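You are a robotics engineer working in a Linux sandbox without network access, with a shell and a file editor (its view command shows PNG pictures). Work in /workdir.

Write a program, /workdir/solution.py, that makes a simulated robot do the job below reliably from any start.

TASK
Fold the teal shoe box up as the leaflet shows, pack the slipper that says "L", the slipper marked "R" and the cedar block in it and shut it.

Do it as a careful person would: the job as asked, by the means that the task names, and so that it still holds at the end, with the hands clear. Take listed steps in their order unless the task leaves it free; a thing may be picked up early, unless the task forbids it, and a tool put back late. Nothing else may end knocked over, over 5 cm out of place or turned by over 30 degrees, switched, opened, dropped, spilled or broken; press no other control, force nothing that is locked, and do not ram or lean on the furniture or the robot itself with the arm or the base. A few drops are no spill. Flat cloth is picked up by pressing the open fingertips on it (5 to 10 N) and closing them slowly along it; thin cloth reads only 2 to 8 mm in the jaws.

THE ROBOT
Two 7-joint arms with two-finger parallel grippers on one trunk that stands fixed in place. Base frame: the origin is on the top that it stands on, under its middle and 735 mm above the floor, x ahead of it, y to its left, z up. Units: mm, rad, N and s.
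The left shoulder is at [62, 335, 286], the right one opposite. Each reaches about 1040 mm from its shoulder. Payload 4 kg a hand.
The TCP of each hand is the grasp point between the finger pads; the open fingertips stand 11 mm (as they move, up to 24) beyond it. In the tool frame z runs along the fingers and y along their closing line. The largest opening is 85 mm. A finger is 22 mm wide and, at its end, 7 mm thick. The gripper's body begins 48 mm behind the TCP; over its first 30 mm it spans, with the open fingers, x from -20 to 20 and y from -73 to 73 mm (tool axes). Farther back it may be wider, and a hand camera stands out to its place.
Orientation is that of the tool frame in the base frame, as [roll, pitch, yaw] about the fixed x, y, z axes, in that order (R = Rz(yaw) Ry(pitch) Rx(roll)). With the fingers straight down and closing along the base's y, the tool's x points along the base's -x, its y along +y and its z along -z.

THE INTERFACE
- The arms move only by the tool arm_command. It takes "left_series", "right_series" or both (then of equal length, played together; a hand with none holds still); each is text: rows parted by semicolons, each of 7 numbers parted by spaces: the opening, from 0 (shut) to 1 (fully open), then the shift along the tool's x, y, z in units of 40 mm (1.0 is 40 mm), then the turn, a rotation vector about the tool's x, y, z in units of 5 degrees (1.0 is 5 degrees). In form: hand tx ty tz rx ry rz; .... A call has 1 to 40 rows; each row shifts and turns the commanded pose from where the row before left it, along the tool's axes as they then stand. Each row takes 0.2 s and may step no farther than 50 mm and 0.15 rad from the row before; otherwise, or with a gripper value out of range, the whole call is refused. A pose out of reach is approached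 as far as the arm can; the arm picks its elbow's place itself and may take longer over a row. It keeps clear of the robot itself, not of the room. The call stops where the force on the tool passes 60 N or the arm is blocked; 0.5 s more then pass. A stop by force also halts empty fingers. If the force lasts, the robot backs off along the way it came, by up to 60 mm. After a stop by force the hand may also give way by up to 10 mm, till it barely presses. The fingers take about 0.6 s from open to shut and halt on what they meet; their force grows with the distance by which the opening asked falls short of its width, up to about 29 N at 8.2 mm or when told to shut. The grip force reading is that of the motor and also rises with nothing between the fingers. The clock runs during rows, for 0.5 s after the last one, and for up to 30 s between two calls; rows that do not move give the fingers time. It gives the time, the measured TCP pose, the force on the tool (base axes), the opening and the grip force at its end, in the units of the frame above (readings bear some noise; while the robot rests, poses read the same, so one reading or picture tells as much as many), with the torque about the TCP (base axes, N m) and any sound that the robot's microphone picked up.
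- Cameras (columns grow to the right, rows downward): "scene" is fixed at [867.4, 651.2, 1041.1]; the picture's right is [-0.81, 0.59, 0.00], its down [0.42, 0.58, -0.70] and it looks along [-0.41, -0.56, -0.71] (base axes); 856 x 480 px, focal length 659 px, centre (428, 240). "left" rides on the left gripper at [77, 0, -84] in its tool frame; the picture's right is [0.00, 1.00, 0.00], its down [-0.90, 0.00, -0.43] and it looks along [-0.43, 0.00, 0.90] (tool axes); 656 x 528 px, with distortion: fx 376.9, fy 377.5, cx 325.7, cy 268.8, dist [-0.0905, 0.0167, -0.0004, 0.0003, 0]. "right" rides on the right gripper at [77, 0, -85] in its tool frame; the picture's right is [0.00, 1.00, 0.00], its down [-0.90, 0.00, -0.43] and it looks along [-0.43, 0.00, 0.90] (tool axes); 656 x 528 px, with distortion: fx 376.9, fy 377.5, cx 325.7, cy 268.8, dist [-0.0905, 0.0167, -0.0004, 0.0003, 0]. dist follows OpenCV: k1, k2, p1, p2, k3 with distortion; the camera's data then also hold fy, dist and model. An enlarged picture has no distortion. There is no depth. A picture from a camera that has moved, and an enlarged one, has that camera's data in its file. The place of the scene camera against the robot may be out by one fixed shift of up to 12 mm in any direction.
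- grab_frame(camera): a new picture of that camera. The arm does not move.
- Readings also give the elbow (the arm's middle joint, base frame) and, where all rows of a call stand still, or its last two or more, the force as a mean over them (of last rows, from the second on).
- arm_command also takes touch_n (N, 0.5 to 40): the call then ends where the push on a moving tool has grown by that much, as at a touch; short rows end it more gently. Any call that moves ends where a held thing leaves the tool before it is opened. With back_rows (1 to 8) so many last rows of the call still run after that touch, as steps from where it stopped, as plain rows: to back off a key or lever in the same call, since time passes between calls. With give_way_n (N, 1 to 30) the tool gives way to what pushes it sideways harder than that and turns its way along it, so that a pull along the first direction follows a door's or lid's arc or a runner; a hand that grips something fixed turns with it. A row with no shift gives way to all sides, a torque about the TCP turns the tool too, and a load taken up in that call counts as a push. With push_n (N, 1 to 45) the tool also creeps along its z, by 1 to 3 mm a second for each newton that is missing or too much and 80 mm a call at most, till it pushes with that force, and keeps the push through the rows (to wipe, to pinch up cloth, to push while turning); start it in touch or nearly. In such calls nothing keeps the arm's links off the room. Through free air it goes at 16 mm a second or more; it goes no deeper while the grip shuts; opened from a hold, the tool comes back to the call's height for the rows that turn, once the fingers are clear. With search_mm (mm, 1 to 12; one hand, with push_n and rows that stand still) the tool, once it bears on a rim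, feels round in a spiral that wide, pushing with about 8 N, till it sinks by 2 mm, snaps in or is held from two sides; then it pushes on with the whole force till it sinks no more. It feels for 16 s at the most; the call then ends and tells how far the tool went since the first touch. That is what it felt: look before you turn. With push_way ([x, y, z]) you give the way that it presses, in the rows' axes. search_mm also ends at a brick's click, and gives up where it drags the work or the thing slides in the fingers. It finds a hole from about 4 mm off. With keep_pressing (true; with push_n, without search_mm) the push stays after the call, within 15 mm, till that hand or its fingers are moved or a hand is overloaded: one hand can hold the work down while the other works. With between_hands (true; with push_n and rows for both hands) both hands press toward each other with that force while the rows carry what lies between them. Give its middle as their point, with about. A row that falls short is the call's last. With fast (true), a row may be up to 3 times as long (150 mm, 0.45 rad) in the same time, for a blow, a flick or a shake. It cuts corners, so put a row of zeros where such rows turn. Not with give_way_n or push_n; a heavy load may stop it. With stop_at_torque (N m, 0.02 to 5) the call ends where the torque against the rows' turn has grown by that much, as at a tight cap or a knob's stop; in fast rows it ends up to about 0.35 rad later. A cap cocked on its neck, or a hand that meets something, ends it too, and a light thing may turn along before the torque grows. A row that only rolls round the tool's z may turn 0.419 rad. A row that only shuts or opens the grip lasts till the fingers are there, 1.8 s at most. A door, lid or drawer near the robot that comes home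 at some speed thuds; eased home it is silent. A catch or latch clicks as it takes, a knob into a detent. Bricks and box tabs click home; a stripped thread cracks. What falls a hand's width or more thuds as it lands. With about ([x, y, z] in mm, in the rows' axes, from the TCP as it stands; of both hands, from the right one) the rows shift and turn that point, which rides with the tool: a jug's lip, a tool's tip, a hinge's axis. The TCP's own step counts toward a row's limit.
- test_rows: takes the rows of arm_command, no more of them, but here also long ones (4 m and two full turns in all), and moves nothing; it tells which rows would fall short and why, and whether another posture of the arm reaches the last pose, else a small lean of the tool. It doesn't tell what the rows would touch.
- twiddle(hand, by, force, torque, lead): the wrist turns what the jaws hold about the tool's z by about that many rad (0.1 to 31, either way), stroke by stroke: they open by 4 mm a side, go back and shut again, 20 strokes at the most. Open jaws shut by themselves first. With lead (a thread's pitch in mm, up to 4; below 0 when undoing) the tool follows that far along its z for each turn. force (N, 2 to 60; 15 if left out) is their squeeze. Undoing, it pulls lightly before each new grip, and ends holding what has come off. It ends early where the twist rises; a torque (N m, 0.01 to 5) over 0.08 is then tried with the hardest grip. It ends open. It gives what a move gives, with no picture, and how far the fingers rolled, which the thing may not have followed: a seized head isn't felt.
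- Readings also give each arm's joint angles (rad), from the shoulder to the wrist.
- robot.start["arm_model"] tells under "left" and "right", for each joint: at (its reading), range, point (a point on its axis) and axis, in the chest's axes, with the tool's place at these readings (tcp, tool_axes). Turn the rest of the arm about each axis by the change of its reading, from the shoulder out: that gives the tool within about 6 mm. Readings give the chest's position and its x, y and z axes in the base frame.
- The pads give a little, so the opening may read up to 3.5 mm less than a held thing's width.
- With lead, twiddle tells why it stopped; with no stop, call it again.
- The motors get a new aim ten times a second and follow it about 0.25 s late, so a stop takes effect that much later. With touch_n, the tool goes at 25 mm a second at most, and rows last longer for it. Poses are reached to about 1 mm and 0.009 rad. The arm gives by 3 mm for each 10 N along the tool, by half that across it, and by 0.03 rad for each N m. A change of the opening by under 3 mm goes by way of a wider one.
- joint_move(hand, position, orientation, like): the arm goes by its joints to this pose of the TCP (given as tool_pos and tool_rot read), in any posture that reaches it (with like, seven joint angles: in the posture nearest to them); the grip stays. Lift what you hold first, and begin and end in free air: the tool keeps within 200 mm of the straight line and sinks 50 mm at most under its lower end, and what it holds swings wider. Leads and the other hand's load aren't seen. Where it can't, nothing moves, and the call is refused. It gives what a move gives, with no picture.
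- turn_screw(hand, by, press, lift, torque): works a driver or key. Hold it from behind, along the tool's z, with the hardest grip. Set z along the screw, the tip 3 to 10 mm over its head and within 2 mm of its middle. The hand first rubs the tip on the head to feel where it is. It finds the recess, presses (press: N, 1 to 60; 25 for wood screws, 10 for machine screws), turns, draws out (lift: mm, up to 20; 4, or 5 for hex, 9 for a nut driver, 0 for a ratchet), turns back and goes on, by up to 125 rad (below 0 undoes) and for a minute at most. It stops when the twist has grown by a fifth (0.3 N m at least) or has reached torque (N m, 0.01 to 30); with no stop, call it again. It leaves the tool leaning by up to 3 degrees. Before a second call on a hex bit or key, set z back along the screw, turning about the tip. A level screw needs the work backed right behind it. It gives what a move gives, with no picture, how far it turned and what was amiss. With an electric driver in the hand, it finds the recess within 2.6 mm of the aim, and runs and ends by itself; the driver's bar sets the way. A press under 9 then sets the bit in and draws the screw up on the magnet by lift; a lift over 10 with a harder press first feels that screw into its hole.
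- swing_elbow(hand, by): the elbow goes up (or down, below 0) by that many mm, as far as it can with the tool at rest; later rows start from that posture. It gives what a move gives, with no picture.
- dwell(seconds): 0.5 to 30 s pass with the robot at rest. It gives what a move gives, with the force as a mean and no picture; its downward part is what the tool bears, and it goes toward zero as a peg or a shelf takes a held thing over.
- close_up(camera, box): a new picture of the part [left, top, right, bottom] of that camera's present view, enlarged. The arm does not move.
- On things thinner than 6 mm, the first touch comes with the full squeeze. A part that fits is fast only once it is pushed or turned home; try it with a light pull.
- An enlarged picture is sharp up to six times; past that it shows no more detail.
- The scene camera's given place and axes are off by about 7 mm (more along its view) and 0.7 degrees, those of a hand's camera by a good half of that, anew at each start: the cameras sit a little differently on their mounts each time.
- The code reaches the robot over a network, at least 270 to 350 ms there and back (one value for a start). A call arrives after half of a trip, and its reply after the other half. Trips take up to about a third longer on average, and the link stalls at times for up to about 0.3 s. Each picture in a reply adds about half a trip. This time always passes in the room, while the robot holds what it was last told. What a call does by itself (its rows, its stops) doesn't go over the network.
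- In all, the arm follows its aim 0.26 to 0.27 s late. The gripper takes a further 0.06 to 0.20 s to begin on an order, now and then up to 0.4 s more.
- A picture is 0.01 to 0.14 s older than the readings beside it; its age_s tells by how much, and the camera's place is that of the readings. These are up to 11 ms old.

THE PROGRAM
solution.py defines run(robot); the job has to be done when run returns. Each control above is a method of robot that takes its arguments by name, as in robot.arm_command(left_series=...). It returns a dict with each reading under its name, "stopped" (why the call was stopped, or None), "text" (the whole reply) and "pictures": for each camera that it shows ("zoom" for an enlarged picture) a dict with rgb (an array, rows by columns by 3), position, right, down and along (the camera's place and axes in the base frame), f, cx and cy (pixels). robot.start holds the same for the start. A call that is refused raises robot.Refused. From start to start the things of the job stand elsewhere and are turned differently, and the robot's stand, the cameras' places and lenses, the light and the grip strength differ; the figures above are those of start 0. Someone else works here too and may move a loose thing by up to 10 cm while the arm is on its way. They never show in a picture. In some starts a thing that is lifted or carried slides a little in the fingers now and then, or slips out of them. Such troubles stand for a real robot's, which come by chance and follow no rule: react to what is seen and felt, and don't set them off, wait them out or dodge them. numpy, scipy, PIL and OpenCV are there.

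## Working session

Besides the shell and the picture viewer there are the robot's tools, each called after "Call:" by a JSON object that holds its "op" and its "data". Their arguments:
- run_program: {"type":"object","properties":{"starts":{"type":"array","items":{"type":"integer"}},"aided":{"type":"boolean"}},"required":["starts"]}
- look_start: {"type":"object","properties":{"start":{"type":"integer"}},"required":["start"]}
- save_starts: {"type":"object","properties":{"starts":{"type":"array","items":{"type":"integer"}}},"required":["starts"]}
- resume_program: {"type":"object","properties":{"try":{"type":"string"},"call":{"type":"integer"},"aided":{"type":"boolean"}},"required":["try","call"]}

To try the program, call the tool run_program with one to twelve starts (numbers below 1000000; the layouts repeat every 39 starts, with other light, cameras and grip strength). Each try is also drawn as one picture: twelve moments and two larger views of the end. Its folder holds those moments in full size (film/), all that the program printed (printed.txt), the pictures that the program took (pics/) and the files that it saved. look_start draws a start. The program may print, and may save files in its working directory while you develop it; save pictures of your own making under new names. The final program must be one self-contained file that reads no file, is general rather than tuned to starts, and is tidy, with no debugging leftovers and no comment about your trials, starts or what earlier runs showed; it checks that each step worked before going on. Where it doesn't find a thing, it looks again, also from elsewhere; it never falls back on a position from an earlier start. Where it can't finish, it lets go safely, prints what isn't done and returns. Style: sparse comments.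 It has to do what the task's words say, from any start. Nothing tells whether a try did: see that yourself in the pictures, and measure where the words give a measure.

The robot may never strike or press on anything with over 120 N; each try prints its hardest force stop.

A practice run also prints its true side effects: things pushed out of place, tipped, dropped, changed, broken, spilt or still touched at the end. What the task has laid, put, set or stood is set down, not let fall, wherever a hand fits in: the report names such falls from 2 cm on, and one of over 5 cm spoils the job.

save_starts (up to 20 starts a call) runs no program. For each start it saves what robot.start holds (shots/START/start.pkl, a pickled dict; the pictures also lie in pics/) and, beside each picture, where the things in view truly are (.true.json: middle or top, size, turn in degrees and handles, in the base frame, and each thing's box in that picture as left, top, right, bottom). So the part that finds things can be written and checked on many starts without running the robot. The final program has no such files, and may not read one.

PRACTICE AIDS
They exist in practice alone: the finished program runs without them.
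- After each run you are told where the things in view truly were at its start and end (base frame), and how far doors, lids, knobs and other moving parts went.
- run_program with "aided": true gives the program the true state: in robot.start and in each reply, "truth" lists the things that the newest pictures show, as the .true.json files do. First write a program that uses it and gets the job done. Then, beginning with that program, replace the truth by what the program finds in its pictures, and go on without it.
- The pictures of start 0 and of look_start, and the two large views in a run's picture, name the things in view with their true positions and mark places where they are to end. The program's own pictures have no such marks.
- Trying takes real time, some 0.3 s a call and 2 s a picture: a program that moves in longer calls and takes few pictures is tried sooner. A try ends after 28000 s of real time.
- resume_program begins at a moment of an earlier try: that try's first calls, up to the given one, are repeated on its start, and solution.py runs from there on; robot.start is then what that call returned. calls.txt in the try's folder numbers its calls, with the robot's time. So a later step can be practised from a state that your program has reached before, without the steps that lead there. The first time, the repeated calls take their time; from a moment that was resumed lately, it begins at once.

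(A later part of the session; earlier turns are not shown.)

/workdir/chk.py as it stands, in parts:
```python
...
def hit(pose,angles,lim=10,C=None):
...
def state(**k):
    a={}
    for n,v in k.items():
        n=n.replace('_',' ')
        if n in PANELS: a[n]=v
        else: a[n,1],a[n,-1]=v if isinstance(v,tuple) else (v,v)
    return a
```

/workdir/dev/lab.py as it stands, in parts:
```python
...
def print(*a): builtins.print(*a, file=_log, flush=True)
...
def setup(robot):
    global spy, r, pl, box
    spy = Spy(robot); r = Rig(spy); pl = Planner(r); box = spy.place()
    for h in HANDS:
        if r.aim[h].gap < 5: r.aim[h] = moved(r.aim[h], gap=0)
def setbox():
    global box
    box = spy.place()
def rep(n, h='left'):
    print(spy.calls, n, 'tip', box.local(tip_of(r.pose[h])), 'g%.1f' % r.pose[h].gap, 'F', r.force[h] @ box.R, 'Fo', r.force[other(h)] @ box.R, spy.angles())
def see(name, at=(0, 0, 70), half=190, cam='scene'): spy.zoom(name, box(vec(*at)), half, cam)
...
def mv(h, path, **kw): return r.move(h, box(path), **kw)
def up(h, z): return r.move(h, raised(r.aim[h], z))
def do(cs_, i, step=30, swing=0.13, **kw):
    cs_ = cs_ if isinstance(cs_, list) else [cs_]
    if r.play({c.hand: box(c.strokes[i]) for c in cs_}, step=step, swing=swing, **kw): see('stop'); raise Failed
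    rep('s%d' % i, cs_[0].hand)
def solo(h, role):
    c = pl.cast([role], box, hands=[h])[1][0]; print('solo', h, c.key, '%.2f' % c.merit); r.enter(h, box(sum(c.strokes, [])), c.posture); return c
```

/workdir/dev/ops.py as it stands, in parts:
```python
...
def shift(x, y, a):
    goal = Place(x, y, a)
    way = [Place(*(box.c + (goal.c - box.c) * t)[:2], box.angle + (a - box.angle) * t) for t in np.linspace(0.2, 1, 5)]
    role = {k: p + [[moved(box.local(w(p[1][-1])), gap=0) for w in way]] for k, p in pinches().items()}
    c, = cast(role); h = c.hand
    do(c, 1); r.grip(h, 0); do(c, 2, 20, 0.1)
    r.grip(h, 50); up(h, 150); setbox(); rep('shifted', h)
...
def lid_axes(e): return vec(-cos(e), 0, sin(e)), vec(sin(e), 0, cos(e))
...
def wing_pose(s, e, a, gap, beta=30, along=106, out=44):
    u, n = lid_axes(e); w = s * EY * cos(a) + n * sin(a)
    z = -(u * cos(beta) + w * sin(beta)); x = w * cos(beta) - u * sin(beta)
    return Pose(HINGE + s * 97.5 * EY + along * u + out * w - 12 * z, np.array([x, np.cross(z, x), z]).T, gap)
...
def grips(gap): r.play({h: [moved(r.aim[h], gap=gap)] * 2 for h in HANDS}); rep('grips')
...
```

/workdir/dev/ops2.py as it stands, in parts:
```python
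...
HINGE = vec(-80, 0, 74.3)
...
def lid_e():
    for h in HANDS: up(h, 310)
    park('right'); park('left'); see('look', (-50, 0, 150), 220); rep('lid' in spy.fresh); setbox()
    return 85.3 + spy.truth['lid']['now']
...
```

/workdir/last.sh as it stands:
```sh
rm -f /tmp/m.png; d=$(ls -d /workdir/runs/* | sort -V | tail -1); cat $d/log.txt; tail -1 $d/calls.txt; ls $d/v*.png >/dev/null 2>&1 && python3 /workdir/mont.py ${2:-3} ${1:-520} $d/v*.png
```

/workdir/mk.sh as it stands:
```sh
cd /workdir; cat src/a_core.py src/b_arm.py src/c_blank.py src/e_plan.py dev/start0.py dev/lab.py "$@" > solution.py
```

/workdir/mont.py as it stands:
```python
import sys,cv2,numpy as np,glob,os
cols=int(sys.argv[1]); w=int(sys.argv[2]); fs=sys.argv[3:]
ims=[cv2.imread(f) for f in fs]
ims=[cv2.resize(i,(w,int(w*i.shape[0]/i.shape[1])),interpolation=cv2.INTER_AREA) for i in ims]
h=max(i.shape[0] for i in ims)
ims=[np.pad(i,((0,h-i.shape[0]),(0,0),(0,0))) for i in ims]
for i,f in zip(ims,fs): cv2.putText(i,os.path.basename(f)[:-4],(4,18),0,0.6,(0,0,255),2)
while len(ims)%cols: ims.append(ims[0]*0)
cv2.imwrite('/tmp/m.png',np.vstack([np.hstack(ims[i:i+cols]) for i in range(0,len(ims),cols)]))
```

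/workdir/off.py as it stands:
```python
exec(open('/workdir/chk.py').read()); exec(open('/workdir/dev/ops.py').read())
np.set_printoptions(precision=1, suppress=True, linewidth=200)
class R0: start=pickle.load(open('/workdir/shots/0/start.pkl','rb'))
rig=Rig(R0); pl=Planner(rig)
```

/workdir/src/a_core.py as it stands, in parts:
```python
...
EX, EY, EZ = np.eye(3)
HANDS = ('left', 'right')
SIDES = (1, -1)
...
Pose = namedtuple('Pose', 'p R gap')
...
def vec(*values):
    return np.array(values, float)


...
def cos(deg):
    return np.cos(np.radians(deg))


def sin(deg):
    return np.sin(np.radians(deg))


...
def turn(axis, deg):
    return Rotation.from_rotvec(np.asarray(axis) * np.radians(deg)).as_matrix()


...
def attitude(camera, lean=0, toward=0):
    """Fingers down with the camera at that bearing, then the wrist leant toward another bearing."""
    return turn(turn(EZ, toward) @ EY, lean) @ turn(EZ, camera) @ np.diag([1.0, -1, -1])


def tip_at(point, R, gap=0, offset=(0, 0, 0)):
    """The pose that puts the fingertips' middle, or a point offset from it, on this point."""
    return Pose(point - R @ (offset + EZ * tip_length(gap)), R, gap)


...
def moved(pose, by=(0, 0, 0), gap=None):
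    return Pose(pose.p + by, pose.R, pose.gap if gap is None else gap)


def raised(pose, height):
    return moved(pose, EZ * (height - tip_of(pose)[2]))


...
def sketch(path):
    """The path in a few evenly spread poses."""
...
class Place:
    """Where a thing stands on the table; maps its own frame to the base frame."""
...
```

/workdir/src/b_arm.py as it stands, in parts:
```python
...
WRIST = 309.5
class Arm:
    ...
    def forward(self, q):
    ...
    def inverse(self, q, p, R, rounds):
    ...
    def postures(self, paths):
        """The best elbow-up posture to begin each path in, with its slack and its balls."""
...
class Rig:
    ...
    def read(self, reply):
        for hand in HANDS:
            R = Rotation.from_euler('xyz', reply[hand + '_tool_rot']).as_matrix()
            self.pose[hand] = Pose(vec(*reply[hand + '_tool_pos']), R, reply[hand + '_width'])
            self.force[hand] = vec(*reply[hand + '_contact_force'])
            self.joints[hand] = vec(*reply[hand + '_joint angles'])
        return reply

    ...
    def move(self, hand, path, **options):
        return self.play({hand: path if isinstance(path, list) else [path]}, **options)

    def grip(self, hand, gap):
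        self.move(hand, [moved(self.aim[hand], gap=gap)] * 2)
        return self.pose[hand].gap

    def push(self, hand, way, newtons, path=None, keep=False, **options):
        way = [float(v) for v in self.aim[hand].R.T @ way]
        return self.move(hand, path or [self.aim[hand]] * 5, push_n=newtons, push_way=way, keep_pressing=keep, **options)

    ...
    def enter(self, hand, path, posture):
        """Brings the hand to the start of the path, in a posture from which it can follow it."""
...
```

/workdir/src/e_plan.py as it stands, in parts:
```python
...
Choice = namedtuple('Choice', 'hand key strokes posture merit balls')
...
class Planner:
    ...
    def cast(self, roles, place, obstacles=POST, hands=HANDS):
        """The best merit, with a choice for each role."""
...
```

Call:
{"op": "resume_program", "data": {"try": "036_start14", "call": 175, "aided": true}}

```text
start 14: the program crashed; ended at 613 s after 83 calls; force stops 0; side effects: none; picture: runs/041_start14/film.png
truly, at the start (base frame, mm): teal shoe box middle [280.0, -57.0, 2.0], turned 103.0 degrees; slipper middle [218.0, 381.0, 25.0], turned 21.0 degrees; teal shoe box inside top [276.0, -58.0, 3.0], turned 103.0 degrees; slipper middle [250.0, 293.0, 25.0], turned 18.0 degrees; cedar block middle [361.0, 383.0, 17.0], turned -66.0 degrees; teal shoe box right front ear middle [356.0, 103.0, 2.0], turned to -0.0 degrees (shut 90.0, open 0.0); teal shoe box front wall middle [388.0, -32.0, 2.0], turned to 0.0 degrees (shut 90.0, open 0.0); teal shoe box right outer wall middle [248.0, 84.0, 2.0], turned to 0.0 degrees (shut 90.0, open 0.0); teal shoe box right wall top middle [239.0, 123.0, 2.0], turned to 0.0 degrees (shut 90.0, open 0.0); teal shoe box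 right inner wall middle [230.0, 162.0, 2.0], turned to 0.0 degrees (shut 90.0, open 0.0); teal shoe box left front ear middle [418.0, -168.0, 2.0], turned to -0.0 degrees (shut 90.0, open 0.0); teal shoe box right back ear middle [143.0, 54.0, 2.0], turned to 0.0 degrees (shut 90.0, open 0.0); teal shoe box back wall middle [172.0, -82.0, 2.0], turned to -0.0 degrees (shut 90.0, open 0.0); teal shoe box left outer wall middle [313.0, -198.0, 2.0], turned to 0.0 degrees (shut 90.0, open 0.0); teal shoe box left wall top middle [322.0, -237.0, 2.0], turned to 0.0 degrees (shut 90.0, open 0.0); teal shoe box left back ear middle [205.0, -217.0, 2.0], turned to 0.0 degrees (shut 90.0, open 0.0)
truly, at the end (base frame, mm): teal shoe box middle [340.0, -88.0, 2.0], turned 91.0 degrees; slipper middle [299.0, -87.0, 20.0], turned 91.0 degrees; teal shoe box inside top [336.0, -88.0, 3.0], turned 91.0 degrees; slipper middle [349.0, -90.0, 20.0], turned -92.0 degrees; cedar block middle [283.0, -131.0, 19.0], turned 91.0 degrees; teal shoe box tuck flap middle [275.0, -89.0, 240.0], turned to 52.9 degrees (shut 90.0, open 0.0); teal shoe box lid middle [255.0, -90.0, 147.0], turned to 0.8 degrees (shut 90.0, open 0.0); teal shoe box right lid wing middle [278.0, 20.0, 150.0], turned to 64.9 degrees (shut 90.0, open 0.0); teal shoe box left lid wing middle [282.0, -196.0, 150.0], turned to 68.3 degrees (shut 90.0, open 0.0); teal shoe box left wall top middle [341.0, -193.0, 75.0], turned to 86.5 degrees (shut 90.0, open 0.0); teal shoe box back wall middle [263.0, -89.0, 38.0], turned to 85.3 degrees (shut 90.0, open 0.0); teal shoe box right wall top middle [338.0, 17.0, 74.0], turned to 93.7 degrees (shut 90.0, open 0.0); teal shoe box left back ear middle [298.0, -194.0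, 39.0], turned to 89.6 degrees (shut 90.0, open 0.0); teal shoe box right back ear middle [295.0, 16.0, 39.0], turned to 89.6 degrees (shut 90.0, open 0.0); teal shoe box left inner wall middle [341.0, -190.0, 39.0], turned to 92.9 degrees (shut 90.0, open 0.0); teal shoe box left outer wall middle [341.0, -197.0, 38.0], turned to 89.6 degrees (shut 90.0, open 0.0)
truly, parts that move: teal shoe box right front ear turns from 90 (shut) to 0 (open) degrees: -0 at the start, -0 to 89.6 on the way, 89.6 at the end; teal shoe box front wall turns from 90 (shut) to 0 (open) degrees: 0 at the start, 0 to 89.9 on the way, 89.9 at the end; teal shoe box right outer wall turns from 90 (shut) to 0 (open) degrees: 0 at the start, 0 to 89.6 on the way, 89.6 at the end; teal shoe box right wall top turns from 90 (shut) to 0 (open) degrees: 0 at the start, 0 to 93.7 on the way, 93.7 at the end; teal shoe box right inner wall turns from 90 (shut) to 0 (open) degrees: 0 at the start, 0 to 85.8 on the way, 85.7 at the end; teal shoe box left front ear turns from 90 (shut) to 0 (open) degrees: -0 at the start, -0 to 89.6 on the way, 89.6 at the end; teal shoe box right back ear turns from 90 (shut) to 0 (open) degrees: 0 at the start, 0 to 89.6 on the way, 89.6 at the end; teal shoe box back wall turns from 90 (shut) to 0 (open) degrees: -0 at the start, -0 to 85.5 on the way, 85.3 at the end
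Traceback (most recent call last):
  File "solution.py", line 884, in run
    squeeze(e, 66); e = lid_e(); tuck(e, spy.truth['tuck flap']['now']); lid_e(); spy.dwell(seconds=10); see('end'); rep('end')
                                 ~~~~^^^^^^^^^^^^^^^^^^^^^^^^^^^^^^^^^^
  File "solution.py", line 824, in tuck
    w, o = cast(tuck_role(e, a0), backing()); do(o, 1)
           ~~~~^^^^^^^^^^^^^^^^^^^^^^^^^^^^^
  File "solution.py", line 497, in cast
    for c in (cs_ if len(cs_) == 1 else sorted(cs_, key=lambda c: -room(c))): r.enter(c.hand, box(sum(c.strokes, [])), c.posture)
                                                                              ~~~~~~~^^^^^^^^^^^^^^^^^^^^^^^^^^^^^^^^^^^^^^^^^^^^
  File "solution.py", line 325, in enter
    self.jump(hand, path[0], posture)
    ~~~~~~~~~^^^^^^^^^^^^^^^^^^^^^^^^
  File "solution.py", line 307, in jump
    self.read(self.robot.joint_move(
              ~~~~~~~~~~~~~~~~~~~~~^
  File "solution.py", line 453, in call
    r = s.note(getattr(s.r, name)(**kw)); s.calls += 1
               ~~~~~~~~~~~~~~~~~~^^^^^^
Refused: it found no way there; nothing moved
```

```bash
cd /workdir && sh last.sh 300 6 | sed -E 's/Fo \[[^]]*\]//'
```

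```text
cast 0.32 [('right', (0, 0, 90), 0.29), ('left', (60, 90), 0.29)] 0.1s
7 s1 tip [73.3 59.8 47.4] g49.7 F [-0.1 -0.8  0.4]  box [357, -88, 2] a1 t0 bw=85 fw=88 lbe=90 lfe=90 liw=93 llw=1 low=90 lwt=87 l=-42 rbe=90 rfe=90 riw=86 row=90 rwt=94 tf=-1
9 s1 tip [-269.3   -0.2  198.1] g0.0 F [-0.  -0.1  0.2]  box [355, -88, 2] a1 t0 fw=89
10 s2 tip [-56.4  -0.2 250.6] g0.0 F [-0.6 -0.4  0.9]  box [356, -88, 2] a1 t0 bw=86 fw=90 l=16 tf=2
12 s3 tip [-81.1   0.3 308.9] g0.0 F [ 0.3 -0.3  0.2]  box [356, -88, 2] a1 t0 
19 True tip [ 33.1 485.9 300.7] g40.0 F [-0.3 -0.5 -0.9]  box [356, -88, 2] a1 t0 l=1
cast -0.45 [('left', 8, 0.26), ('right', 8, 0.27)] 0.1s
22 s1 tip [-86.3 142.9 167.5] g60.0 F [0.6 0.4 0.7]  box [356, -88, 2] a1 t0 
23 grips tip [-86.1 142.2 162. ] g2.6 F [ 0.5 -0.  -0.5]  box [355, -88, 2] a1 t0 llw=0 tf=1
26 s2 tip [-46.3 115.3 164.8] g2.6 F [-0.2  1.4 -0.6]  box [355, -87, 2] a1 t0 llw=66 rlw=66 tf=-4
28 grips tip [-45.9 115.  165.9] g30.1 F [ 0.5  0.6 -0.3]  box [355, -88, 2] a1 t0 rlw=65
29 s3 tip [-23.1 125.5 217.8] g30.1 F [ 0.2 -0.1  0. ]  box [355, -88, 2] a1 t0 
34 True tip [ 32.3 487.5 300.7] g30.1 F [-0.8  0.4  0.8]  box [355, -88, 2] a1 t0 bw=85
cast 0.30 [('right', (60, -4.0, 90), 0.3)] 0.0s
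37 s1 tip [-93.4   0.  265.3] g85.1 F [-0.  -0.4  0.1]  box [355, -88, 2] a1 t0 
39 pinch tip [-92.4   0.1 252.1] g2.5 F [ 0.7  0.4 -0.3]  box [355, -88, 2] a1 t0 tf=0
40 s2 tip [-165.6   -0.2  182.1] g2.5 F [-1.5 -0.7  3.3]  box [362, -87, 45] a1 t36 l=0 tf=101
42 s3 tip [-167.3    0.1  210.7] g2.5 F [ 0.2 -0.5  0.7]  box [367, -88, 33] a1 t25 l=-8 tf=59
44 s4 tip [-138.7    1.5  282.7] g60.1 F [ 0.5  0.3 -0.5]  box [338, -89, 2] a1 t0 lwt=86 l=-11 rlw=64 tf=38
49 True tip [ 51.  488.  300.3] g30.1 F [-0.3 -0.5 -0.1]  box [338, -89, 2] a1 t0 l=-8 tf=41
cast 0.30 [('left', (0, 55, 0), 0.28), ('right', (-60, 90), 0.27)] 0.1s
52 s1 tip [ 75.2 -58.9  48.4] g50.0 F [-0.2  0.   0.1]  box [338, -89, 2] a1 t0 
54 s1 tip [-126.4   54.7  248.4] g0.0 F [ 0.2 -0.1 -1. ]  box [339, -88, 2] a1 t0 l=-7
55 s2 tip [-33.8  55.3 238.3] g0.0 F [ 0.3 -0.3  0.6]  box [340, -88, 2] a1 t0 l=12 tf=53
57 s3 tip [-57.8  55.5 298.6] g0.0 F [ 0.2  0.5 -0.3]  box [339, -88, 2] a1 t0 
64 True tip [ 48.4 487.8 298.7] g0.0 F [ 0.5  1.  -0.3]  box [339, -88, 2] a1 t0 l=2
cast 0.32 [('left', 0, 0.29), ('right', 0, 0.29)] 0.0s
67 s1 tip [-43.7 155.2 168.5] g0.0 F [-0.  -0.3 -0.8]  box [339, -88, 2] a1 t0 
68 s2 tip [-40.6  99.6 169.1] g0.0 F [-0.6  1.5 -0.2]  box [340, -88, 2] a1 t0 llw=103 rlw=102
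70 s3 tip [-11.9  99.5 151.7] g0.0 F [0.  0.8 0. ]  box [340, -88, 2] a1 t0 llw=99 l=10 rlw=99
71 s4 tip [23.3 99.9 88.3] g0.0 F [ 0.3  0.5 -0.2]  box [340, -88, 2] a1 t0 llw=70 rlw=69
73 s5 tip [ 23.4 135.  229.6] g0.0 F [ 0.1 -0.5  0.8]  box [340, -88, 2] a1 t0 llw=68 l=0 rlw=65
80 True tip [ 48.6 486.7 300.4] g0.0 F [0.  1.1 1. ]  box [340, -88, 2] a1 t0 
cast -0.17 [('right', (25, 90), 0.3), ('left', (180, -10), 0.28)] 0.1s
   >> 82 arm_command ['stopped in row 27 (left hand): the arm was blocked (hand on the other arm); the commanded pose is now the measured one']
257 613.0 s arm_command
```

View /tmp/m.png

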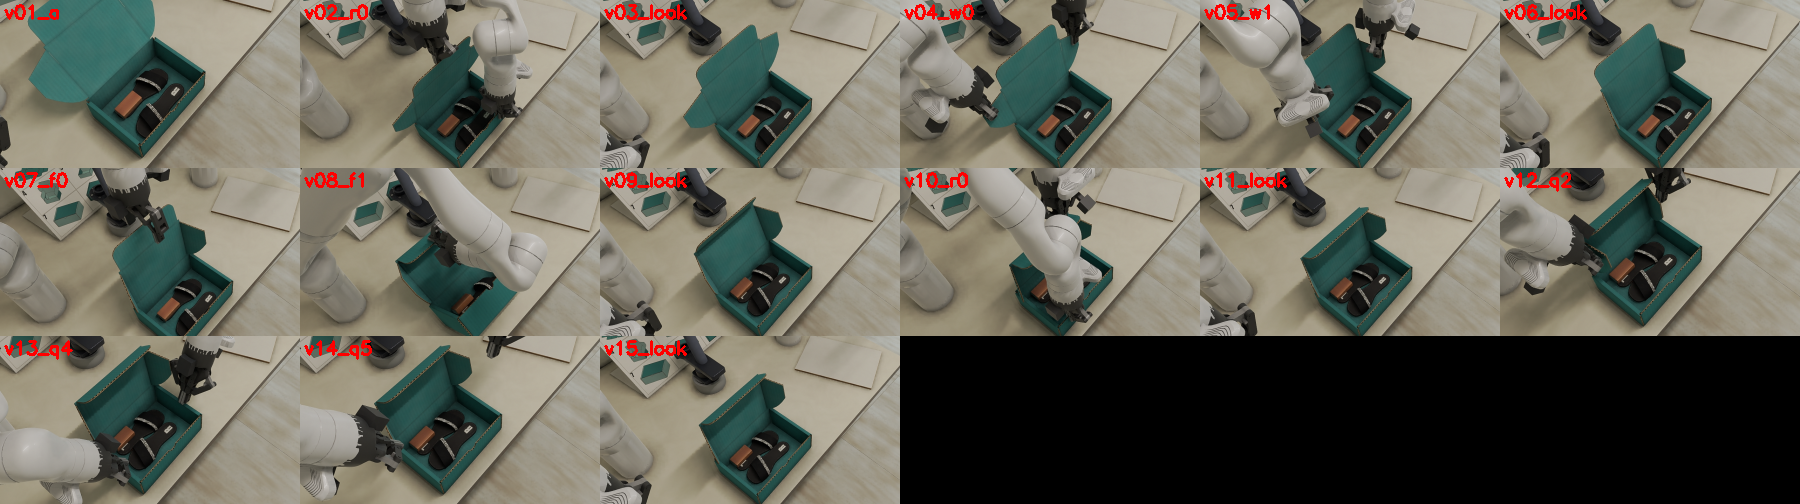

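```bash
cd /workdir
cat >> dev/ops2.py <<'EOF'
def flap_role(e, s, a=78):
    role = {}
    crease = lambda k: HINGE + 145 * lid_axes(k)[0] + s * 40 * EY
    low = min(e, 64); top = a + low - 90; high = 100 if e > 70 else 108
    for lean in (max(e - 90, -15), 0):
        for cam in (90 * s, -90 * s):
            at = lambda k, l, gap=0, d=58: Pose(crease(k) - attitude(cam, l, 0)[:, 2] * d, attitude(cam, l, 0), gap)
            g = at(e - 0.12 * (90 - e + lean), lean, 85)
            role[lean, cam] = [[moved(g, EZ * 70)], [g], [at(k, l) for k, l in zip(np.linspace(e, low, 6), np.linspace(lean, top, 6))], [at(k, l) for k, l in zip(np.linspace(low, high, 6), np.linspace(top, high - 55, 6))] + [at(96, 41), at(88, 33)], [at(88, 33, 40, 120)]]
    return role
def side_pinches(s):
    return {(x, cam): [[tip_at(vec(x, 105 * s, z), attitude(cam), 36)] for z in (160, 54)] for x in (20, 45) for cam in (0, 180)}
def flap(e):
    both = [[flap_role(e, s), side_pinches(-s)] for s in SIDES]
    w, o = cast(*max(both, key=lambda roles: pl.cast(roles, box)[0])); do(o, 1); r.grip(o.hand, 0); rep('anchor', o.hand)
    do(w, 1); r.grip(w.hand, 0); rep('pinch', w.hand); do(w, 2, 20, .1); see('f1', (-50, 0, 150), 220); do(w, 3, 15, .1); r.grip(w.hand, 40); do(w, 4); r.grip(o.hand, 36); up(o.hand, 160); setbox()
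def wing_role(s, e, last=136, a=95):
    role = {}
    for beta in (20,):
        at = lambda k, a, gap=0: wing_pose(s, k, a, gap, beta, 100, 46); g = at(e, 0, 60); end = at(last, 91)
        role[beta] = [[moved(g, -g.R[:, 2] * 70)], [g], [at(e, k) for k in np.linspace(0, a, 6)], [at(k, a) for k in np.linspace(e, last, 8)] + [end], [moved(end, -end.R[:, 2] * 50, 14), moved(end, -end.R[:, 2] * 70 + s * EY * 90, 14), moved(end, -end.R[:, 2] * 70 + s * EY * 90 + EZ * 120, 14)]]
    return role
def tuck_role(e, a0, s):
    role = {}
    for lean in (20, 12):
        for cam in (90 * s, -90 * s):
            R = attitude(cam, lean, 0); gap = 62
            def at(k, a, d=40):
                u, n = lid_axes(k)
                return tip_at(HINGE + s * 25 * EY + u * (145 + d * cos(a) + 1.5 * sin(a)) + n * (d * sin(a) - 1.5 * cos(a)), R, gap, (0, np.sign(R[0, 1]) * gap / 2, 0))
            end = at(160, 106); top = tip_at(vec(42, 0, 150), attitude(cam), 0)
            role[lean, cam] = [[raised(at(e, a0), 260)], [at(e, a0 + 3)], [at(e + 2, a) for a in np.linspace(a0, 106, 6)], [at(k, 106) for k in np.linspace(e + 2, 160, 4)], [moved(end, vec(12, 0, 5), 85), moved(end, vec(20, 0, 65), 85), moved(top, gap=85)], [top] * 4, [raised(top, 72)]]
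    return role
def backing(y):
    role = {}
    for side in (0, 20, -20, 32, -32):
      for lean in (-10, 0):
        for cam in (90, -90):
            R = turn(EX, -side) @ attitude(cam, lean, 0); p = tip_at(vec(-108, y, 55) + R[:, 2] * [0, 20, 0], R)
            role[side, lean, cam] = [[raised(p, 260)], [p, moved(p, EX * 14)]]
    return role
EOF
cat > /tmp/t.py <<'EOF'
exec(open('/workdir/off.py').read()); exec(open('/workdir/dev/ops2.py').read())
T=dict(front=88,back=85.3,front_ear=90,back_ear=90,outer=90,top=90,inner=90)
for fl in (30,40,48):
    for k in (88,136): print(fl,k,hit(wing_pose(1,k,95,3,20,100,46),state(**T,lid=k-85.3,flap=fl,wing=95),8))
for p in wing_role(1,88)[20][4]: print(hit(p,state(**T,lid=136-85.3,flap=40,wing=90),8))
for x in (240,280,320,360):
  for y in (-120,-60,0):
    b=Place(x,y,0); o=[max(pl.cast([flap_role(e,s),side_pinches(-s)],b)[0] for s in SIDES) for e in (45,82)]
    o+=[pl.cast([wing_role(1,88),wing_role(-1,88)],b)[0]]; ks=[]
    for s in SIDES:
        m,c=pl.cast([tuck_role(136,36,s),backing(25*s)],b,hands=[HANDS[s<0]]); o.append(m); ks.append(c and [k.key for k in c])
    print(x,y,' '.join('%.2f'%v for v in o),ks)
EOF
python3 /tmp/t.py
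```

```text
30 88 flap/body:2 flap/aux:-5 wing+1/tip:-0 wing+1/pad:-0
30 136 flap/body:1 flap/aux:-5 wing+1/tip:-0 wing+1/pad:-0
40 88 flap/body:-5 flap/aux:-3 wing+1/tip:-0 wing+1/pad:-0
40 136 flap/body:-5 flap/aux:-3 wing+1/tip:-0 wing+1/pad:-0
48 88 flap/link:7 flap/palm:-1 flap/body:-1 flap/aux:1 wing+1/tip:-0 wing+1/pad:-0
48 136 flap/link:7 flap/palm:-1 flap/body:-1 flap/aux:1 wing+1/tip:-0 wing+1/pad:-0



240 -120 0.19 0.31 -9.00 0.12 0.13 [[(20, 90), (0, -10, 90)], [(20, 90), (32, 0, -90)]]
240 -60 -0.03 0.28 -9.00 0.12 0.13 [[(20, -90), (0, 0, 90)], [(20, 90), (32, 0, -90)]]
240 0 -0.26 0.15 -9.00 0.12 0.13 [[(20, -90), (-20, -10, 90)], [(20, 90), (20, -10, -90)]]
280 -120 0.25 0.31 -9.00 0.16 0.28 [[(20, -90), (0, -10, 90)], [(20, 90), (32, -10, -90)]]
280 -60 0.15 0.31 -9.00 0.29 0.29 [[(20, -90), (0, -10, 90)], [(20, 90), (0, -10, -90)]]
280 0 -0.02 0.26 -9.00 0.29 0.29 [[(20, -90), (0, -10, 90)], [(20, 90), (0, -10, -90)]]
320 -120 0.20 0.29 -0.34 0.31 0.29 [[(20, -90), (20, -10, 90)], [(20, 90), (32, -10, -90)]]
320 -60 0.20 0.30 -0.31 0.29 0.26 [[(20, -90), (0, -10, 90)], [(20, 90), (20, -10, -90)]]
320 0 0.07 0.28 -0.30 0.29 0.29 [[(20, -90), (0, -10, 90)], [(20, 90), (0, -10, -90)]]
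360 -120 0.12 0.24 -9.00 0.28 0.29 [[(12, -90), (0, -10, 90)], [(20, -90), (32, -10, -90)]]
360 -60 0.11 0.24 -0.54 0.29 0.29 [[(20, -90), (0, -10, 90)], [(20, 90), (32, -10, -90)]]
360 0 0.09 0.23 -0.49 0.26 0.26 [[(20, -90), (-20, -10, 90)], [(20, 90), (20, -10, -90)]]
```

```bash
cd /workdir && cat > /tmp/t.py <<'EOF'
exec(open('/workdir/off.py').read()); exec(open('/workdir/dev/ops2.py').read())
print(rig.arm['left'].range.T)
for x,y in ((280,0),(320,0),(320,-100),(320,100),(360,0),(400,0)):
    b=Place(x,y,0); arm=rig.arm['left']; path=sketch(b(sum(wing_role(1,88)[20],[])))
    q,sl,balls=arm.postures([path]); print(x,y,sl)
    for i,p in enumerate(path):
        q,err=arm.inverse(q,p.p[None],p.R[None],6)
        if i in (0,2,len(path)//2,len(path)-8,len(path)-5,len(path)-1): print('  ',i,q[0],'%.0f'%np.linalg.norm(p.p-WRIST*p.R[:,2]-arm.shoulder),'elbow',arm.forward(q)[2][0,3].round())
EOF
python3 /tmp/t.py
```

```text
[[-3.1 -2.2 -3.1  0.  -3.1 -2.  -3.1]
 [ 3.1  2.2  3.1  2.5  3.1  2.   3.1]]
280 0 [-0.1]
   0 [-0.5 -0.5 -0.5  2.4 -0.6  1.2 -1.3] 289 elbow [-104.  241.  663.]
   2 [-0.6 -0.1 -0.9  2.4 -0.6  0.8 -1.2] 262 elbow [  9. 307. 703.]
   9 [-0.   0.8 -1.   1.7  0.2  1.3 -1. ] 472 elbow [352. 346. 589.]
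   10 [-0.   1.  -1.   1.6  0.2  1.5 -0.9] 523 elbow [411. 342. 518.]
   13 [-0.   1.3 -0.9  1.1  0.1  2.  -0.8] 623 elbow [464. 350. 403.]
   17 [-0.1  1.1 -0.9  1.1  0.   2.2 -0.8] 628 elbow [432. 381. 477.]
320 0 [-0.3]
   0 [-0.7 -0.3 -0.7  2.3 -0.6  1.2 -1.3] 308 elbow [-56. 249. 682.]
   2 [-0.7  0.1 -1.   2.4 -0.4  0.7 -1.4] 289 elbow [ 68. 347. 706.]
   9 [-0.   0.9 -1.   1.6  0.3  1.4 -1. ] 505 elbow [375. 353. 564.]
   10 [-0.   1.1 -1.   1.4  0.3  1.6 -0.9] 558 elbow [426. 345. 493.]
   13 [ 0.   1.4 -0.9  0.9  0.2  2.1 -0.8] 661 elbow [472. 336. 373.]
   17 [-0.1  1.2 -0.9  0.9  0.1  2.3 -0.8] 666 elbow [449. 363. 444.]
320 -100 [-0.3]
   0 [-0.1 -0.1 -0.7  2.2 -0.5  0.8 -1.9] 340 elbow [  1. 331. 703.]
   2 [-0.   0.2 -0.9  2.2 -0.2  0.6 -2. ] 331 elbow [144. 341. 698.]
   9 [ 0.2  0.9 -1.   1.4  0.3  1.5 -1.1] 560 elbow [391. 270. 538.]
   10 [ 0.2  1.1 -1.   1.2  0.2  1.7 -1. ] 608 elbow [434. 259. 466.]
   13 [ 0.2  1.4 -0.9  0.6  0.1  2.2 -0.9] 696 elbow [469. 247. 342.]
   17 [ 0.1  1.3 -1.   0.7  0.   2.3 -1. ] 695 elbow [457. 281. 415.]
320 100 [-0.3]
   0 [-0.5 -0.3 -0.1  2.3 -0.4  1.2 -1. ] 308 elbow [-37. 287. 693.]
   2 [-0.4 -0.  -0.3  2.4 -0.4  0.9 -0.9] 278 elbow [ 45. 330. 706.]
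   9 [-0.   0.6 -0.5  1.8  0.1  1.3 -0.4] 464 elbow [290. 340. 638.]
   10 [-0.   0.8 -0.5  1.6  0.   1.6 -0.4] 521 elbow [367. 337. 573.]
   13 [-0.   1.2 -0.4  1.   0.1  2.1 -0.3] 639 elbow [452. 345. 438.]
   17 [-0.1  1.  -0.4  1.   0.   2.3 -0.3] 652 elbow [420. 368. 501.]
360 0 [-0.4]
   0 [-0.7 -0.2 -0.8  2.2 -0.6  1.1 -1.4] 331 elbow [ -9. 283. 698.]
   2 [-0.6  0.2 -1.   2.3 -0.3  0.7 -1.6] 318 elbow [120. 379. 700.]
   9 [-0.   0.9 -1.   1.5  0.3  1.5 -0.9] 538 elbow [389. 350. 547.]
   10 [ 0.   1.1 -1.   1.3  0.3  1.7 -0.8] 593 elbow [436. 336. 475.]
   13 [ 0.1  1.4 -0.9  0.6  0.2  2.3 -0.7] 699 elbow [476. 304. 343.]
   17 [ 0.   1.3 -0.9  0.6  0.2  2.5 -0.8] 705 elbow [462. 328. 409.]
400 0 [-1.]
   0 [ 0.  -0.  -0.2  2.2 -0.4  1.  -1.5] 357 elbow [ 42. 336. 706.]
   2 [ 0.1  0.2 -0.2  2.2 -0.4  0.8 -1.3] 349 elbow [133. 330. 700.]
   9 [ 0.2  0.8 -0.4  1.4  0.   1.5 -0.5] 572 elbow [348. 269. 586.]
   10 [ 0.2  1.  -0.4  1.1 -0.   1.8 -0.5] 629 elbow [409. 256. 509.]
   13 [ 0.3  1.7 -0.4 -0.1 -0.1  2.7 -0.5] 738 elbow [465. 220. 253.]
   17 [ 0.2  1.3 -0.   0.3 -0.3  2.6 -0.4] 743 elbow [459. 271. 404.]
```

```bash
cd /workdir && cat >> dev/ops2.py <<'EOF'
def wing_role(s, e, last=135, a=94, beta=13):
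    at = lambda k, a, gap=0: wing_pose(s, k, a, gap, beta, 113, 51); g = at(e, 0, 50); end = at(last, 91)
    out = Pose(end.p - end.R[:, 2] * 30, turn(EY, -6) @ end.R, 16); away = Pose(out.p + s * EY * 80 + EZ * 10, turn(EY, -15) @ end.R, 16)
    return {0: [[moved(g, -g.R[:, 2] * 50)], [g], [at(e, k) for k in np.linspace(0, a, 6)], [at(k, a) for k in np.linspace(e, last, 8)] + [end], [out, away, Pose(away.p + EZ * 100, turn(EY, -45) @ end.R, 16)]]}
def close(e, s, a0, last=135):
    cs_ = cast(wing_role(s, e), wing_role(-s, e)); a, b = cs_; do(cs_, 1, 20); grips(0); see('w0', (-50, 0, 150), 220)
    do(cs_, 2, 15, .12); see('w1', (-50, 0, 150), 220); do(cs_, 3, 10, .06); see('w2', (0, 0, 120), 220)
    r.grip(a.hand, 16); do(a, 4); w = solo(a.hand, tuck_role(last, a0, s)); do(w, 1, 15); see('w3', (0, 0, 120), 220)
    r.grip(b.hand, 16); do(b, 4); see('w4', (0, 0, 120), 220); setbox()
    o = pl.cast([{0: w.strokes}, backing(25 * s)], box, hands=[w.hand])[1][1]; print(o.key); r.enter(o.hand, box(sum(o.strokes, [])), o.posture); do(o, 1, 15)
    for i, st in enumerate((5, 5, 15, 15), 2):
        do(w, i, st)
        if i in (2, 3, 4): see('t%d' % i, (0, 0, 100), 200)
    print(mv(w.hand, w.strokes[6], step=4, touch_n=10)); rep('pressed', w.hand); up(w.hand, 200); r.move(o.hand, moved(r.aim[o.hand], -box.R[:, 0] * 10)); up(o.hand, 200)
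EOF
cat > /tmp/t.py <<'EOF'
exec(open('/workdir/off.py').read()); exec(open('/workdir/dev/ops2.py').read())
T=dict(front=88,back=85.3,front_ear=90,back_ear=90,outer=90,top=90,inner=90)
print(rig.arm['left'].range[5].tolist())
for fl in (25,32,40,48): print(fl,[hit(wing_pose(1,88,a,3,13,113,51),state(**T,lid=88-85.3,flap=fl,wing=a),8).split('wing')[0] for a in (50,75,94)])
for x in (240,270,300,330,360):
    print(x,' '.join('%5.2f'%pl.cast([wing_role(1,88),wing_role(-1,88)],Place(x,y,an))[0] for y,an in ((-200,0),(-200,-20),(-120,0),(-120,-15),(-60,0),(0,0),(0,15))))
EOF
python3 /tmp/t.py
```

```text
[-2.04204, 2.04204]
25 ['', 'flap/aux:6 ', 'flap/body:-0 flap/aux:2 ']
32 ['', 'flap/body:5 ', 'flap/body:2 flap/aux:4 ']
40 ['', '', 'flap/link:3 flap/palm:-1 flap/body:6 ']
48 ['', 'flap/link:3 flap/palm:3 ', 'flap/link:-4 flap/palm:-5 ']
240 -9.00 -9.00 -9.00 -9.00 -9.00  0.10  0.12
270  0.15 -9.00 -9.00 -9.00 -9.00  0.18  0.16
300  0.19 -9.00  0.14 -9.00  0.17  0.29  0.21
330 -9.00 -9.00  0.22 -9.00  0.28  0.31  0.12
360 -9.00 -9.00  0.10 -9.00  0.17  0.22  0.01
```

```bash
cd /workdir && cat > dev/e9.py <<'EOF'
def run(robot):
    setup(robot); see('a'); flap(43.3); lid_e(); shift(325, -30, 0); e = lid_e()
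    close(e, 1, spy.truth['tuck flap']['now']); lid_e(); spy.dwell(seconds=20); see('end'); rep('end')
EOF
sed -i 's/def flap_role(e, s, a=78)/def flap_role(e, s, a=70)/' dev/ops2.py
sh mk.sh dev/ops.py dev/ops2.py dev/e9.py
```

```text
(no output)
```

Call:
{"op": "resume_program", "data": {"try": "036_start14", "call": 175, "aided": true}}

```text
start 14: the program ran to its end; ended at 591 s after 73 calls; force stops 0; side effects: none; picture: runs/042_start14/film.png
truly, at the start (base frame, mm): teal shoe box middle [280.0, -57.0, 2.0], turned 103.0 degrees; slipper middle [218.0, 381.0, 25.0], turned 21.0 degrees; teal shoe box inside top [276.0, -58.0, 3.0], turned 103.0 degrees; slipper middle [250.0, 293.0, 25.0], turned 18.0 degrees; cedar block middle [361.0, 383.0, 17.0], turned -66.0 degrees; teal shoe box right front ear middle [356.0, 103.0, 2.0], turned to -0.0 degrees (shut 90.0, open 0.0); teal shoe box front wall middle [388.0, -32.0, 2.0], turned to 0.0 degrees (shut 90.0, open 0.0); teal shoe box right outer wall middle [248.0, 84.0, 2.0], turned to 0.0 degrees (shut 90.0, open 0.0); teal shoe box right wall top middle [239.0, 123.0, 2.0], turned to 0.0 degrees (shut 90.0, open 0.0); teal shoe box right inner wall middle [230.0, 162.0, 2.0], turned to 0.0 degrees (shut 90.0, open 0.0); teal shoe box left front ear middle [418.0, -168.0, 2.0], turned to -0.0 degrees (shut 90.0, open 0.0); teal shoe box right back ear middle [143.0, 54.0, 2.0], turned to 0.0 degrees (shut 90.0, open 0.0); teal shoe box back wall middle [172.0, -82.0, 2.0], turned to -0.0 degrees (shut 90.0, open 0.0); teal shoe box left outer wall middle [313.0, -198.0, 2.0], turned to 0.0 degrees (shut 90.0, open 0.0); teal shoe box left wall top middle [322.0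, -237.0, 2.0], turned to 0.0 degrees (shut 90.0, open 0.0); teal shoe box left back ear middle [205.0, -217.0, 2.0], turned to 0.0 degrees (shut 90.0, open 0.0)
truly, at the end (base frame, mm): teal shoe box middle [321.0, -30.0, 2.0], turned 90.0 degrees; slipper middle [294.0, -29.0, 20.0], turned 90.0 degrees; teal shoe box inside top [317.0, -30.0, 3.0], turned 90.0 degrees; slipper middle [361.0, -32.0, 20.0], turned -88.0 degrees; cedar block middle [295.0, -73.0, 19.0], turned 90.0 degrees; white work board middle [276.0, 352.0, 4.0], turned -70.0 degrees; teal shoe box left wall top middle [322.0, -136.0, 75.0], turned to 80.7 degrees (shut 90.0, open 0.0); teal shoe box left lid wing middle [321.0, -128.0, 75.0], turned to 88.2 degrees (shut 90.0, open 0.0); teal shoe box left front ear middle [362.0, -135.0, 37.0], turned to 89.6 degrees (shut 90.0, open 0.0); teal shoe box left outer wall middle [322.0, -139.0, 38.0], turned to 89.7 degrees (shut 90.0, open 0.0); teal shoe box left inner wall middle [322.0, -132.0, 40.0], turned to 99.6 degrees (shut 90.0, open 0.0); teal shoe box left back ear middle [279.0, -136.0, 39.0], turned to 89.6 degrees (shut 90.0, open 0.0); teal shoe box right wall top middle [320.0, 75.0, 74.0], turned to 94.7 degrees (shut 90.0, open 0.0); teal shoe box right lid wing middle [320.0, 67.0, 75.0], turned to 88.7 degrees (shut 90.0, open 0.0); teal shoe box tuck flap middle [408.0, -30.0, 115.0], turned to 40.4 degrees (shut 90.0, open 0.0); teal shoe box right front ear middle [361.0, 75.0, 37.0], turned to 89.6 degrees (shut 90.0, open 0.0)
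truly, parts that move: teal shoe box right front ear turns from 90 (shut) to 0 (open) degrees: -0 at the start, -0 to 89.6 on the way, 89.6 at the end; teal shoe box front wall turns from 90 (shut) to 0 (open) degrees: 0 at the start, 0 to 90 on the way, 89.4 at the end; teal shoe box right outer wall turns from 90 (shut) to 0 (open) degrees: 0 at the start, 0 to 89.7 on the way, 89.6 at the end; teal shoe box right wall top turns from 90 (shut) to 0 (open) degrees: 0 at the start, 0 to 94.7 on the way, 94.7 at the end; teal shoe box right inner wall turns from 90 (shut) to 0 (open) degrees: 0 at the start, 0 to 86.4 on the way, 84.7 at the end; teal shoe box left front ear turns from 90 (shut) to 0 (open) degrees: -0 at the start, -0 to 89.6 on the way, 89.6 at the end; teal shoe box right back ear turns from 90 (shut) to 0 (open) degrees: 0 at the start, 0 to 89.8 on the way, 89.6 at the end; teal shoe box back wall turns from 90 (shut) to 0 (open) degrees: -0 at the start, -0 to 85.7 on the way, 85.6 at the end
```

```bash
cd /workdir && sh last.sh 360 5 | sed -E 's/Fo \[[^]]*\]//'
```

```text
cast 0.06 [('right', (0, -90), 0.04), ('left', (20, 0), 0.3)] 0.0s
7 s1 tip [ 18.4 104.9  52.3] g36.4 F [-1.   0.2  0.3]  box [357, -88, 2] a1 t0 bw=85 fw=88 lbe=90 lfe=90 liw=93 llw=1 low=90 lwt=87 l=-42 rbe=90 rfe=90 riw=86 row=90 rwt=94 tf=-1
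8 anchor tip [ 18.5 104.9  51.4] g9.6 F [-0.1  0.1 -0.7]  box [358, -88, 2] a1 t0 
9 s1 tip [-194.5  -40.6  210.7] g84.5 F [0.8 0.6 0.3]  box [358, -88, 2] a1 t0 
10 pinch tip [-192.3  -39.6  197.6] g3.2 F [3.1 0.9 0.3]  box [354, -90, 2] a1 t0 l=-44 tf=48
11 s2 tip [-171.4  -39.9  204.3] g3.2 F [2.5 0.4 1. ]  box [356, -89, 2] a1 t0 l=-39 tf=66
13 s3 tip [-67.  -40.6 246.1] g2.9 F [-0.9  2.  -5.1]  box [358, -91, 5] a1 t1 l=4 rwt=95 tf=34
15 s4 tip [-31.8 -40.1 301.3] g40.2 F [ 0.3  0.7 -0.6]  box [359, -89, 2] a1 t0 l=-1 tf=33
22 True tip [ 30.5 489.5 298.9] g36.4 F [-0.4 -0.8 -0.4]  box [359, -89, 2] a1 t0 lwt=86 riw=85
cast 0.30 [('right', (45, 90), 0.3)] 0.0s
25 s1 tip [74.9 45.4 33.5] g50.1 F [-0.6  0.2 -0.1]  box [359, -89, 2] a1 t0 
27 s2 tip [ 41.7 103.9  30. ] g2.7 F [-0.7 -1.4  4.9]  box [325, -30, 2] a0 t0 fw=90
29 shifted tip [ 74.6  44.2 149.8] g49.5 F [-0.1  0.2 -0.2]  box [325, -30, 2] a0 t0 l=-2
34 False tip [ 55.1 429.7 298.6] g36.4 F [-0.4 -0.3  0.3]  box [325, -30, 2] a0 t0 
cast 0.18 [('left', 0, 0.26), ('right', 0, 0.16)] 0.0s
37 s1 tip [-91.2 146.7 178.8] g50.5 F [ 0.1 -0.2 -0.5]  box [325, -30, 2] a0 t0 
38 grips tip [-90.7 146.1 175.2] g2.8 F [ 0.4  0.1 -0.3]  box [325, -31, 2] a-1 t0 rlw=-1
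40 s2 tip [-43.6  94.  180.8] g3.2 F [ 0.4 -0.3  3. ]  box [323, -30, 2] a0 t0 llw=94 rlw=94
42 s3 tip [ 25.1  96.3 111.1] g3.2 F [ 0.5 -2.9  0.1]  box [322, -30, 2] a0 t0 liw=94 llw=91 rlw=91
45 s4 tip [ 65.7 178.2 225.9] g15.7 F [-0.1 -0.4 -0.6]  box [323, -31, 2] a0 t0 bw=86 l=49 rlw=88
solo left (20, 90) 0.29
47 s1 tip [ 32.1  25.1 193.5] g61.9 F [ 1.2 -1.   1.3]  box [323, -31, 2] a0 t0 tf=41
50 s4 tip [  66.3 -178.1  226.4] g15.9 F [0.2 0.2 0. ]  box [323, -31, 2] a0 t0 llw=88
(0, -10, 90)
54 s1 tip [-93.7  24.2  54.8] g0.0 F [ 0.1 -0.6  0.3]  box [323, -31, 2] a0 t0 
55 s2 tip [ 18.3  26.2 149.3] g62.8 F [ 3.9 -0.6  1.2]  box [319, -31, 2] a1 t0 l=53 tf=96
57 s3 tip [ 33.2  24.8 105.2] g64.8 F [ 2.1  1.6 22.3]  box [319, -31, 2] a1 t0 llw=89 l=69 rlw=89
59 s4 tip [ 41.    0.5 162.9] g85.2 F [-0.5  0.6 -0.2]  box [321, -31, 2] a1 t0 fw=89 llw=88 l=57 rlw=88 tf=54
61 s5 tip [ 40.5   0.3 150.3] g0.0 F [ 0.8 -0.2  2.4]  box [321, -30, 2] a0 t0 l=63
   >> 62 arm_command ["stopped in row 20 (left hand): the force on the tool changed by as much as was asked; the commanded pose now lies on the row's line, as far along as the tool got"]
stopped in row 20 (left hand): the force on the tool changed by as much as was asked; the commanded pose now lies on the row's line, as far along as the tool got
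62 pressed tip [41.2  0.9 81.9] g0.0 F [0.2 0.8 3. ]  box [321, -30, 2] a0 t0 lwt=81 l=91 rlw=89 tf=31
71 False tip [ 57.4 430.8 300.1] g0.0 F [-0.9 -0.8  0.6]  box [321, -30, 2] a0 t0 liw=100 l=73 tf=40
73 end tip [ 59.4 429.8 300.1] g0.0 F [-0.9 -0.8  0.6]  box [321, -30, 2] a0 t0 
248 590.5 s close_up
```

View /tmp/m.png

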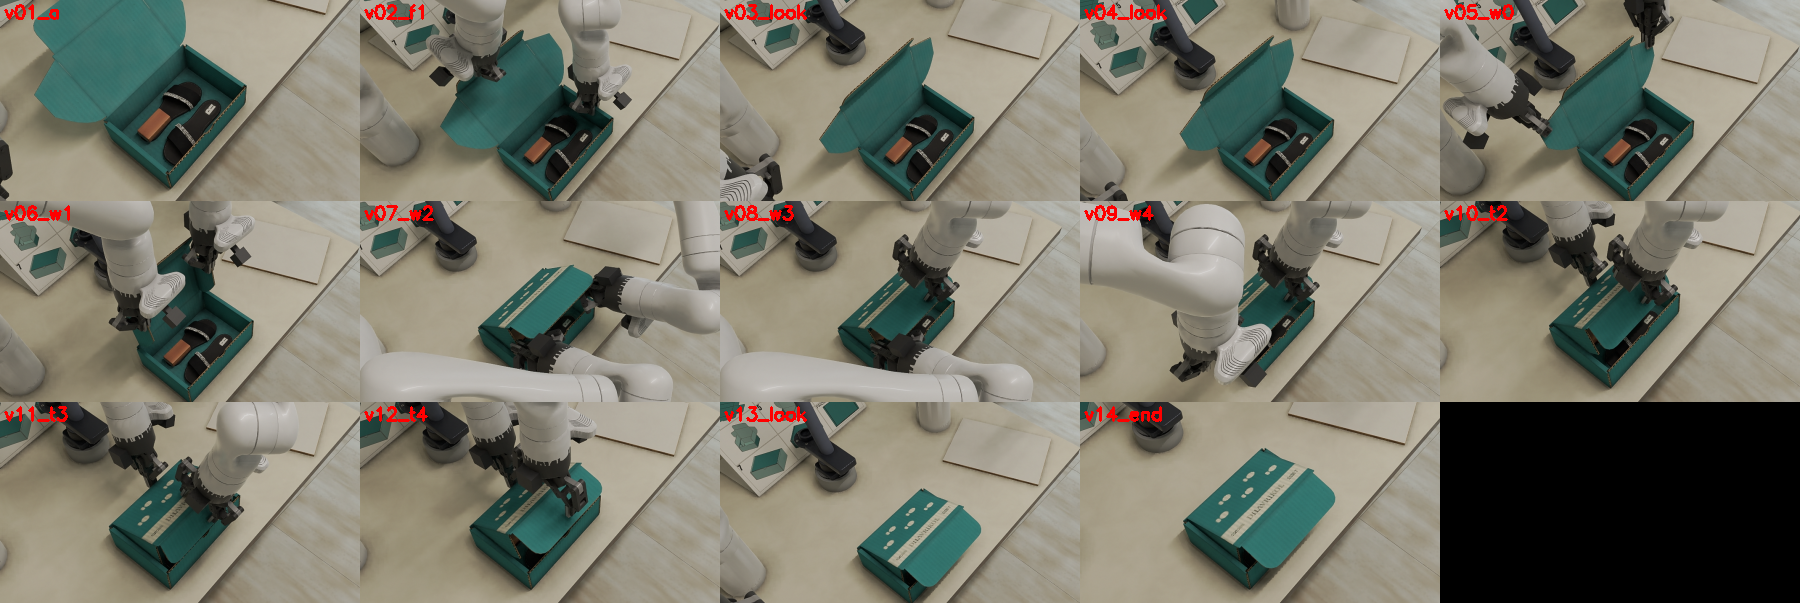

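```bash
cd /workdir
cat >> dev/ops2.py <<'EOF'
def tuck_role(e, a0, s, top=118):
    role = {}
    for lean in (20, 12):
        for cam in (90 * s, -90 * s):
            R = attitude(cam, lean, 0); gap = 60
            def at(k, a, d=40):
                u, n = lid_axes(k)
                return tip_at(HINGE + s * 25 * EY + u * (145 + d * cos(a) + 1.5 * sin(a)) + n * (d * sin(a) - 1.5 * cos(a)), R, gap, (0, np.sign(R[0, 1]) * gap / 2, 0))
            end = at(164, 110, 34); top_ = tip_at(vec(42, 0, 160), attitude(cam), 0)
            role[lean, cam] = [[raised(at(e, a0), 260)], [at(e, a0 + 3)], [at(k, a) for k, a in zip(np.linspace(e + 2, 145, 6), np.linspace(a0, top, 6))], [at(152, top), at(158, top, 37), end], [moved(end, vec(12, 0, 5), 85), moved(end, vec(20, 0, 75), 85), moved(top_, gap=85)], [top_] * 4, [raised(top_, 72)]]
    return role
EOF
cat > dev/e9.py <<'EOF'
def run(robot):
    setup(robot); see('a'); setbox(); w = Choice('left', 0, tuck_role(135, 33, 1)[20, 90], 0, 0, 0); o = 'right'
    r.move(o, moved(r.aim[o], box.R[:, 0] * 4)); rep('back', o)
    for i, st in enumerate((5, 5, 15, 15), 2):
        do(w, i, st)
        if i in (2, 3, 4): see('t%d' % i, (0, 0, 100), 200)
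    print(mv(w.hand, w.strokes[6], step=4, touch_n=12)); rep('pressed', w.hand); r.push(w.hand, -EZ, 15); rep('pushed', w.hand); see('p'); up(w.hand, 200); r.move(o, moved(r.aim[o], -box.R[:, 0] * 10)); up(o, 200)
    lid_e(); spy.dwell(seconds=30); see('end'); rep('end'); print(spy.fresh)
EOF
sh mk.sh dev/ops.py dev/ops2.py dev/e9.py
```

```text
(no output)
```

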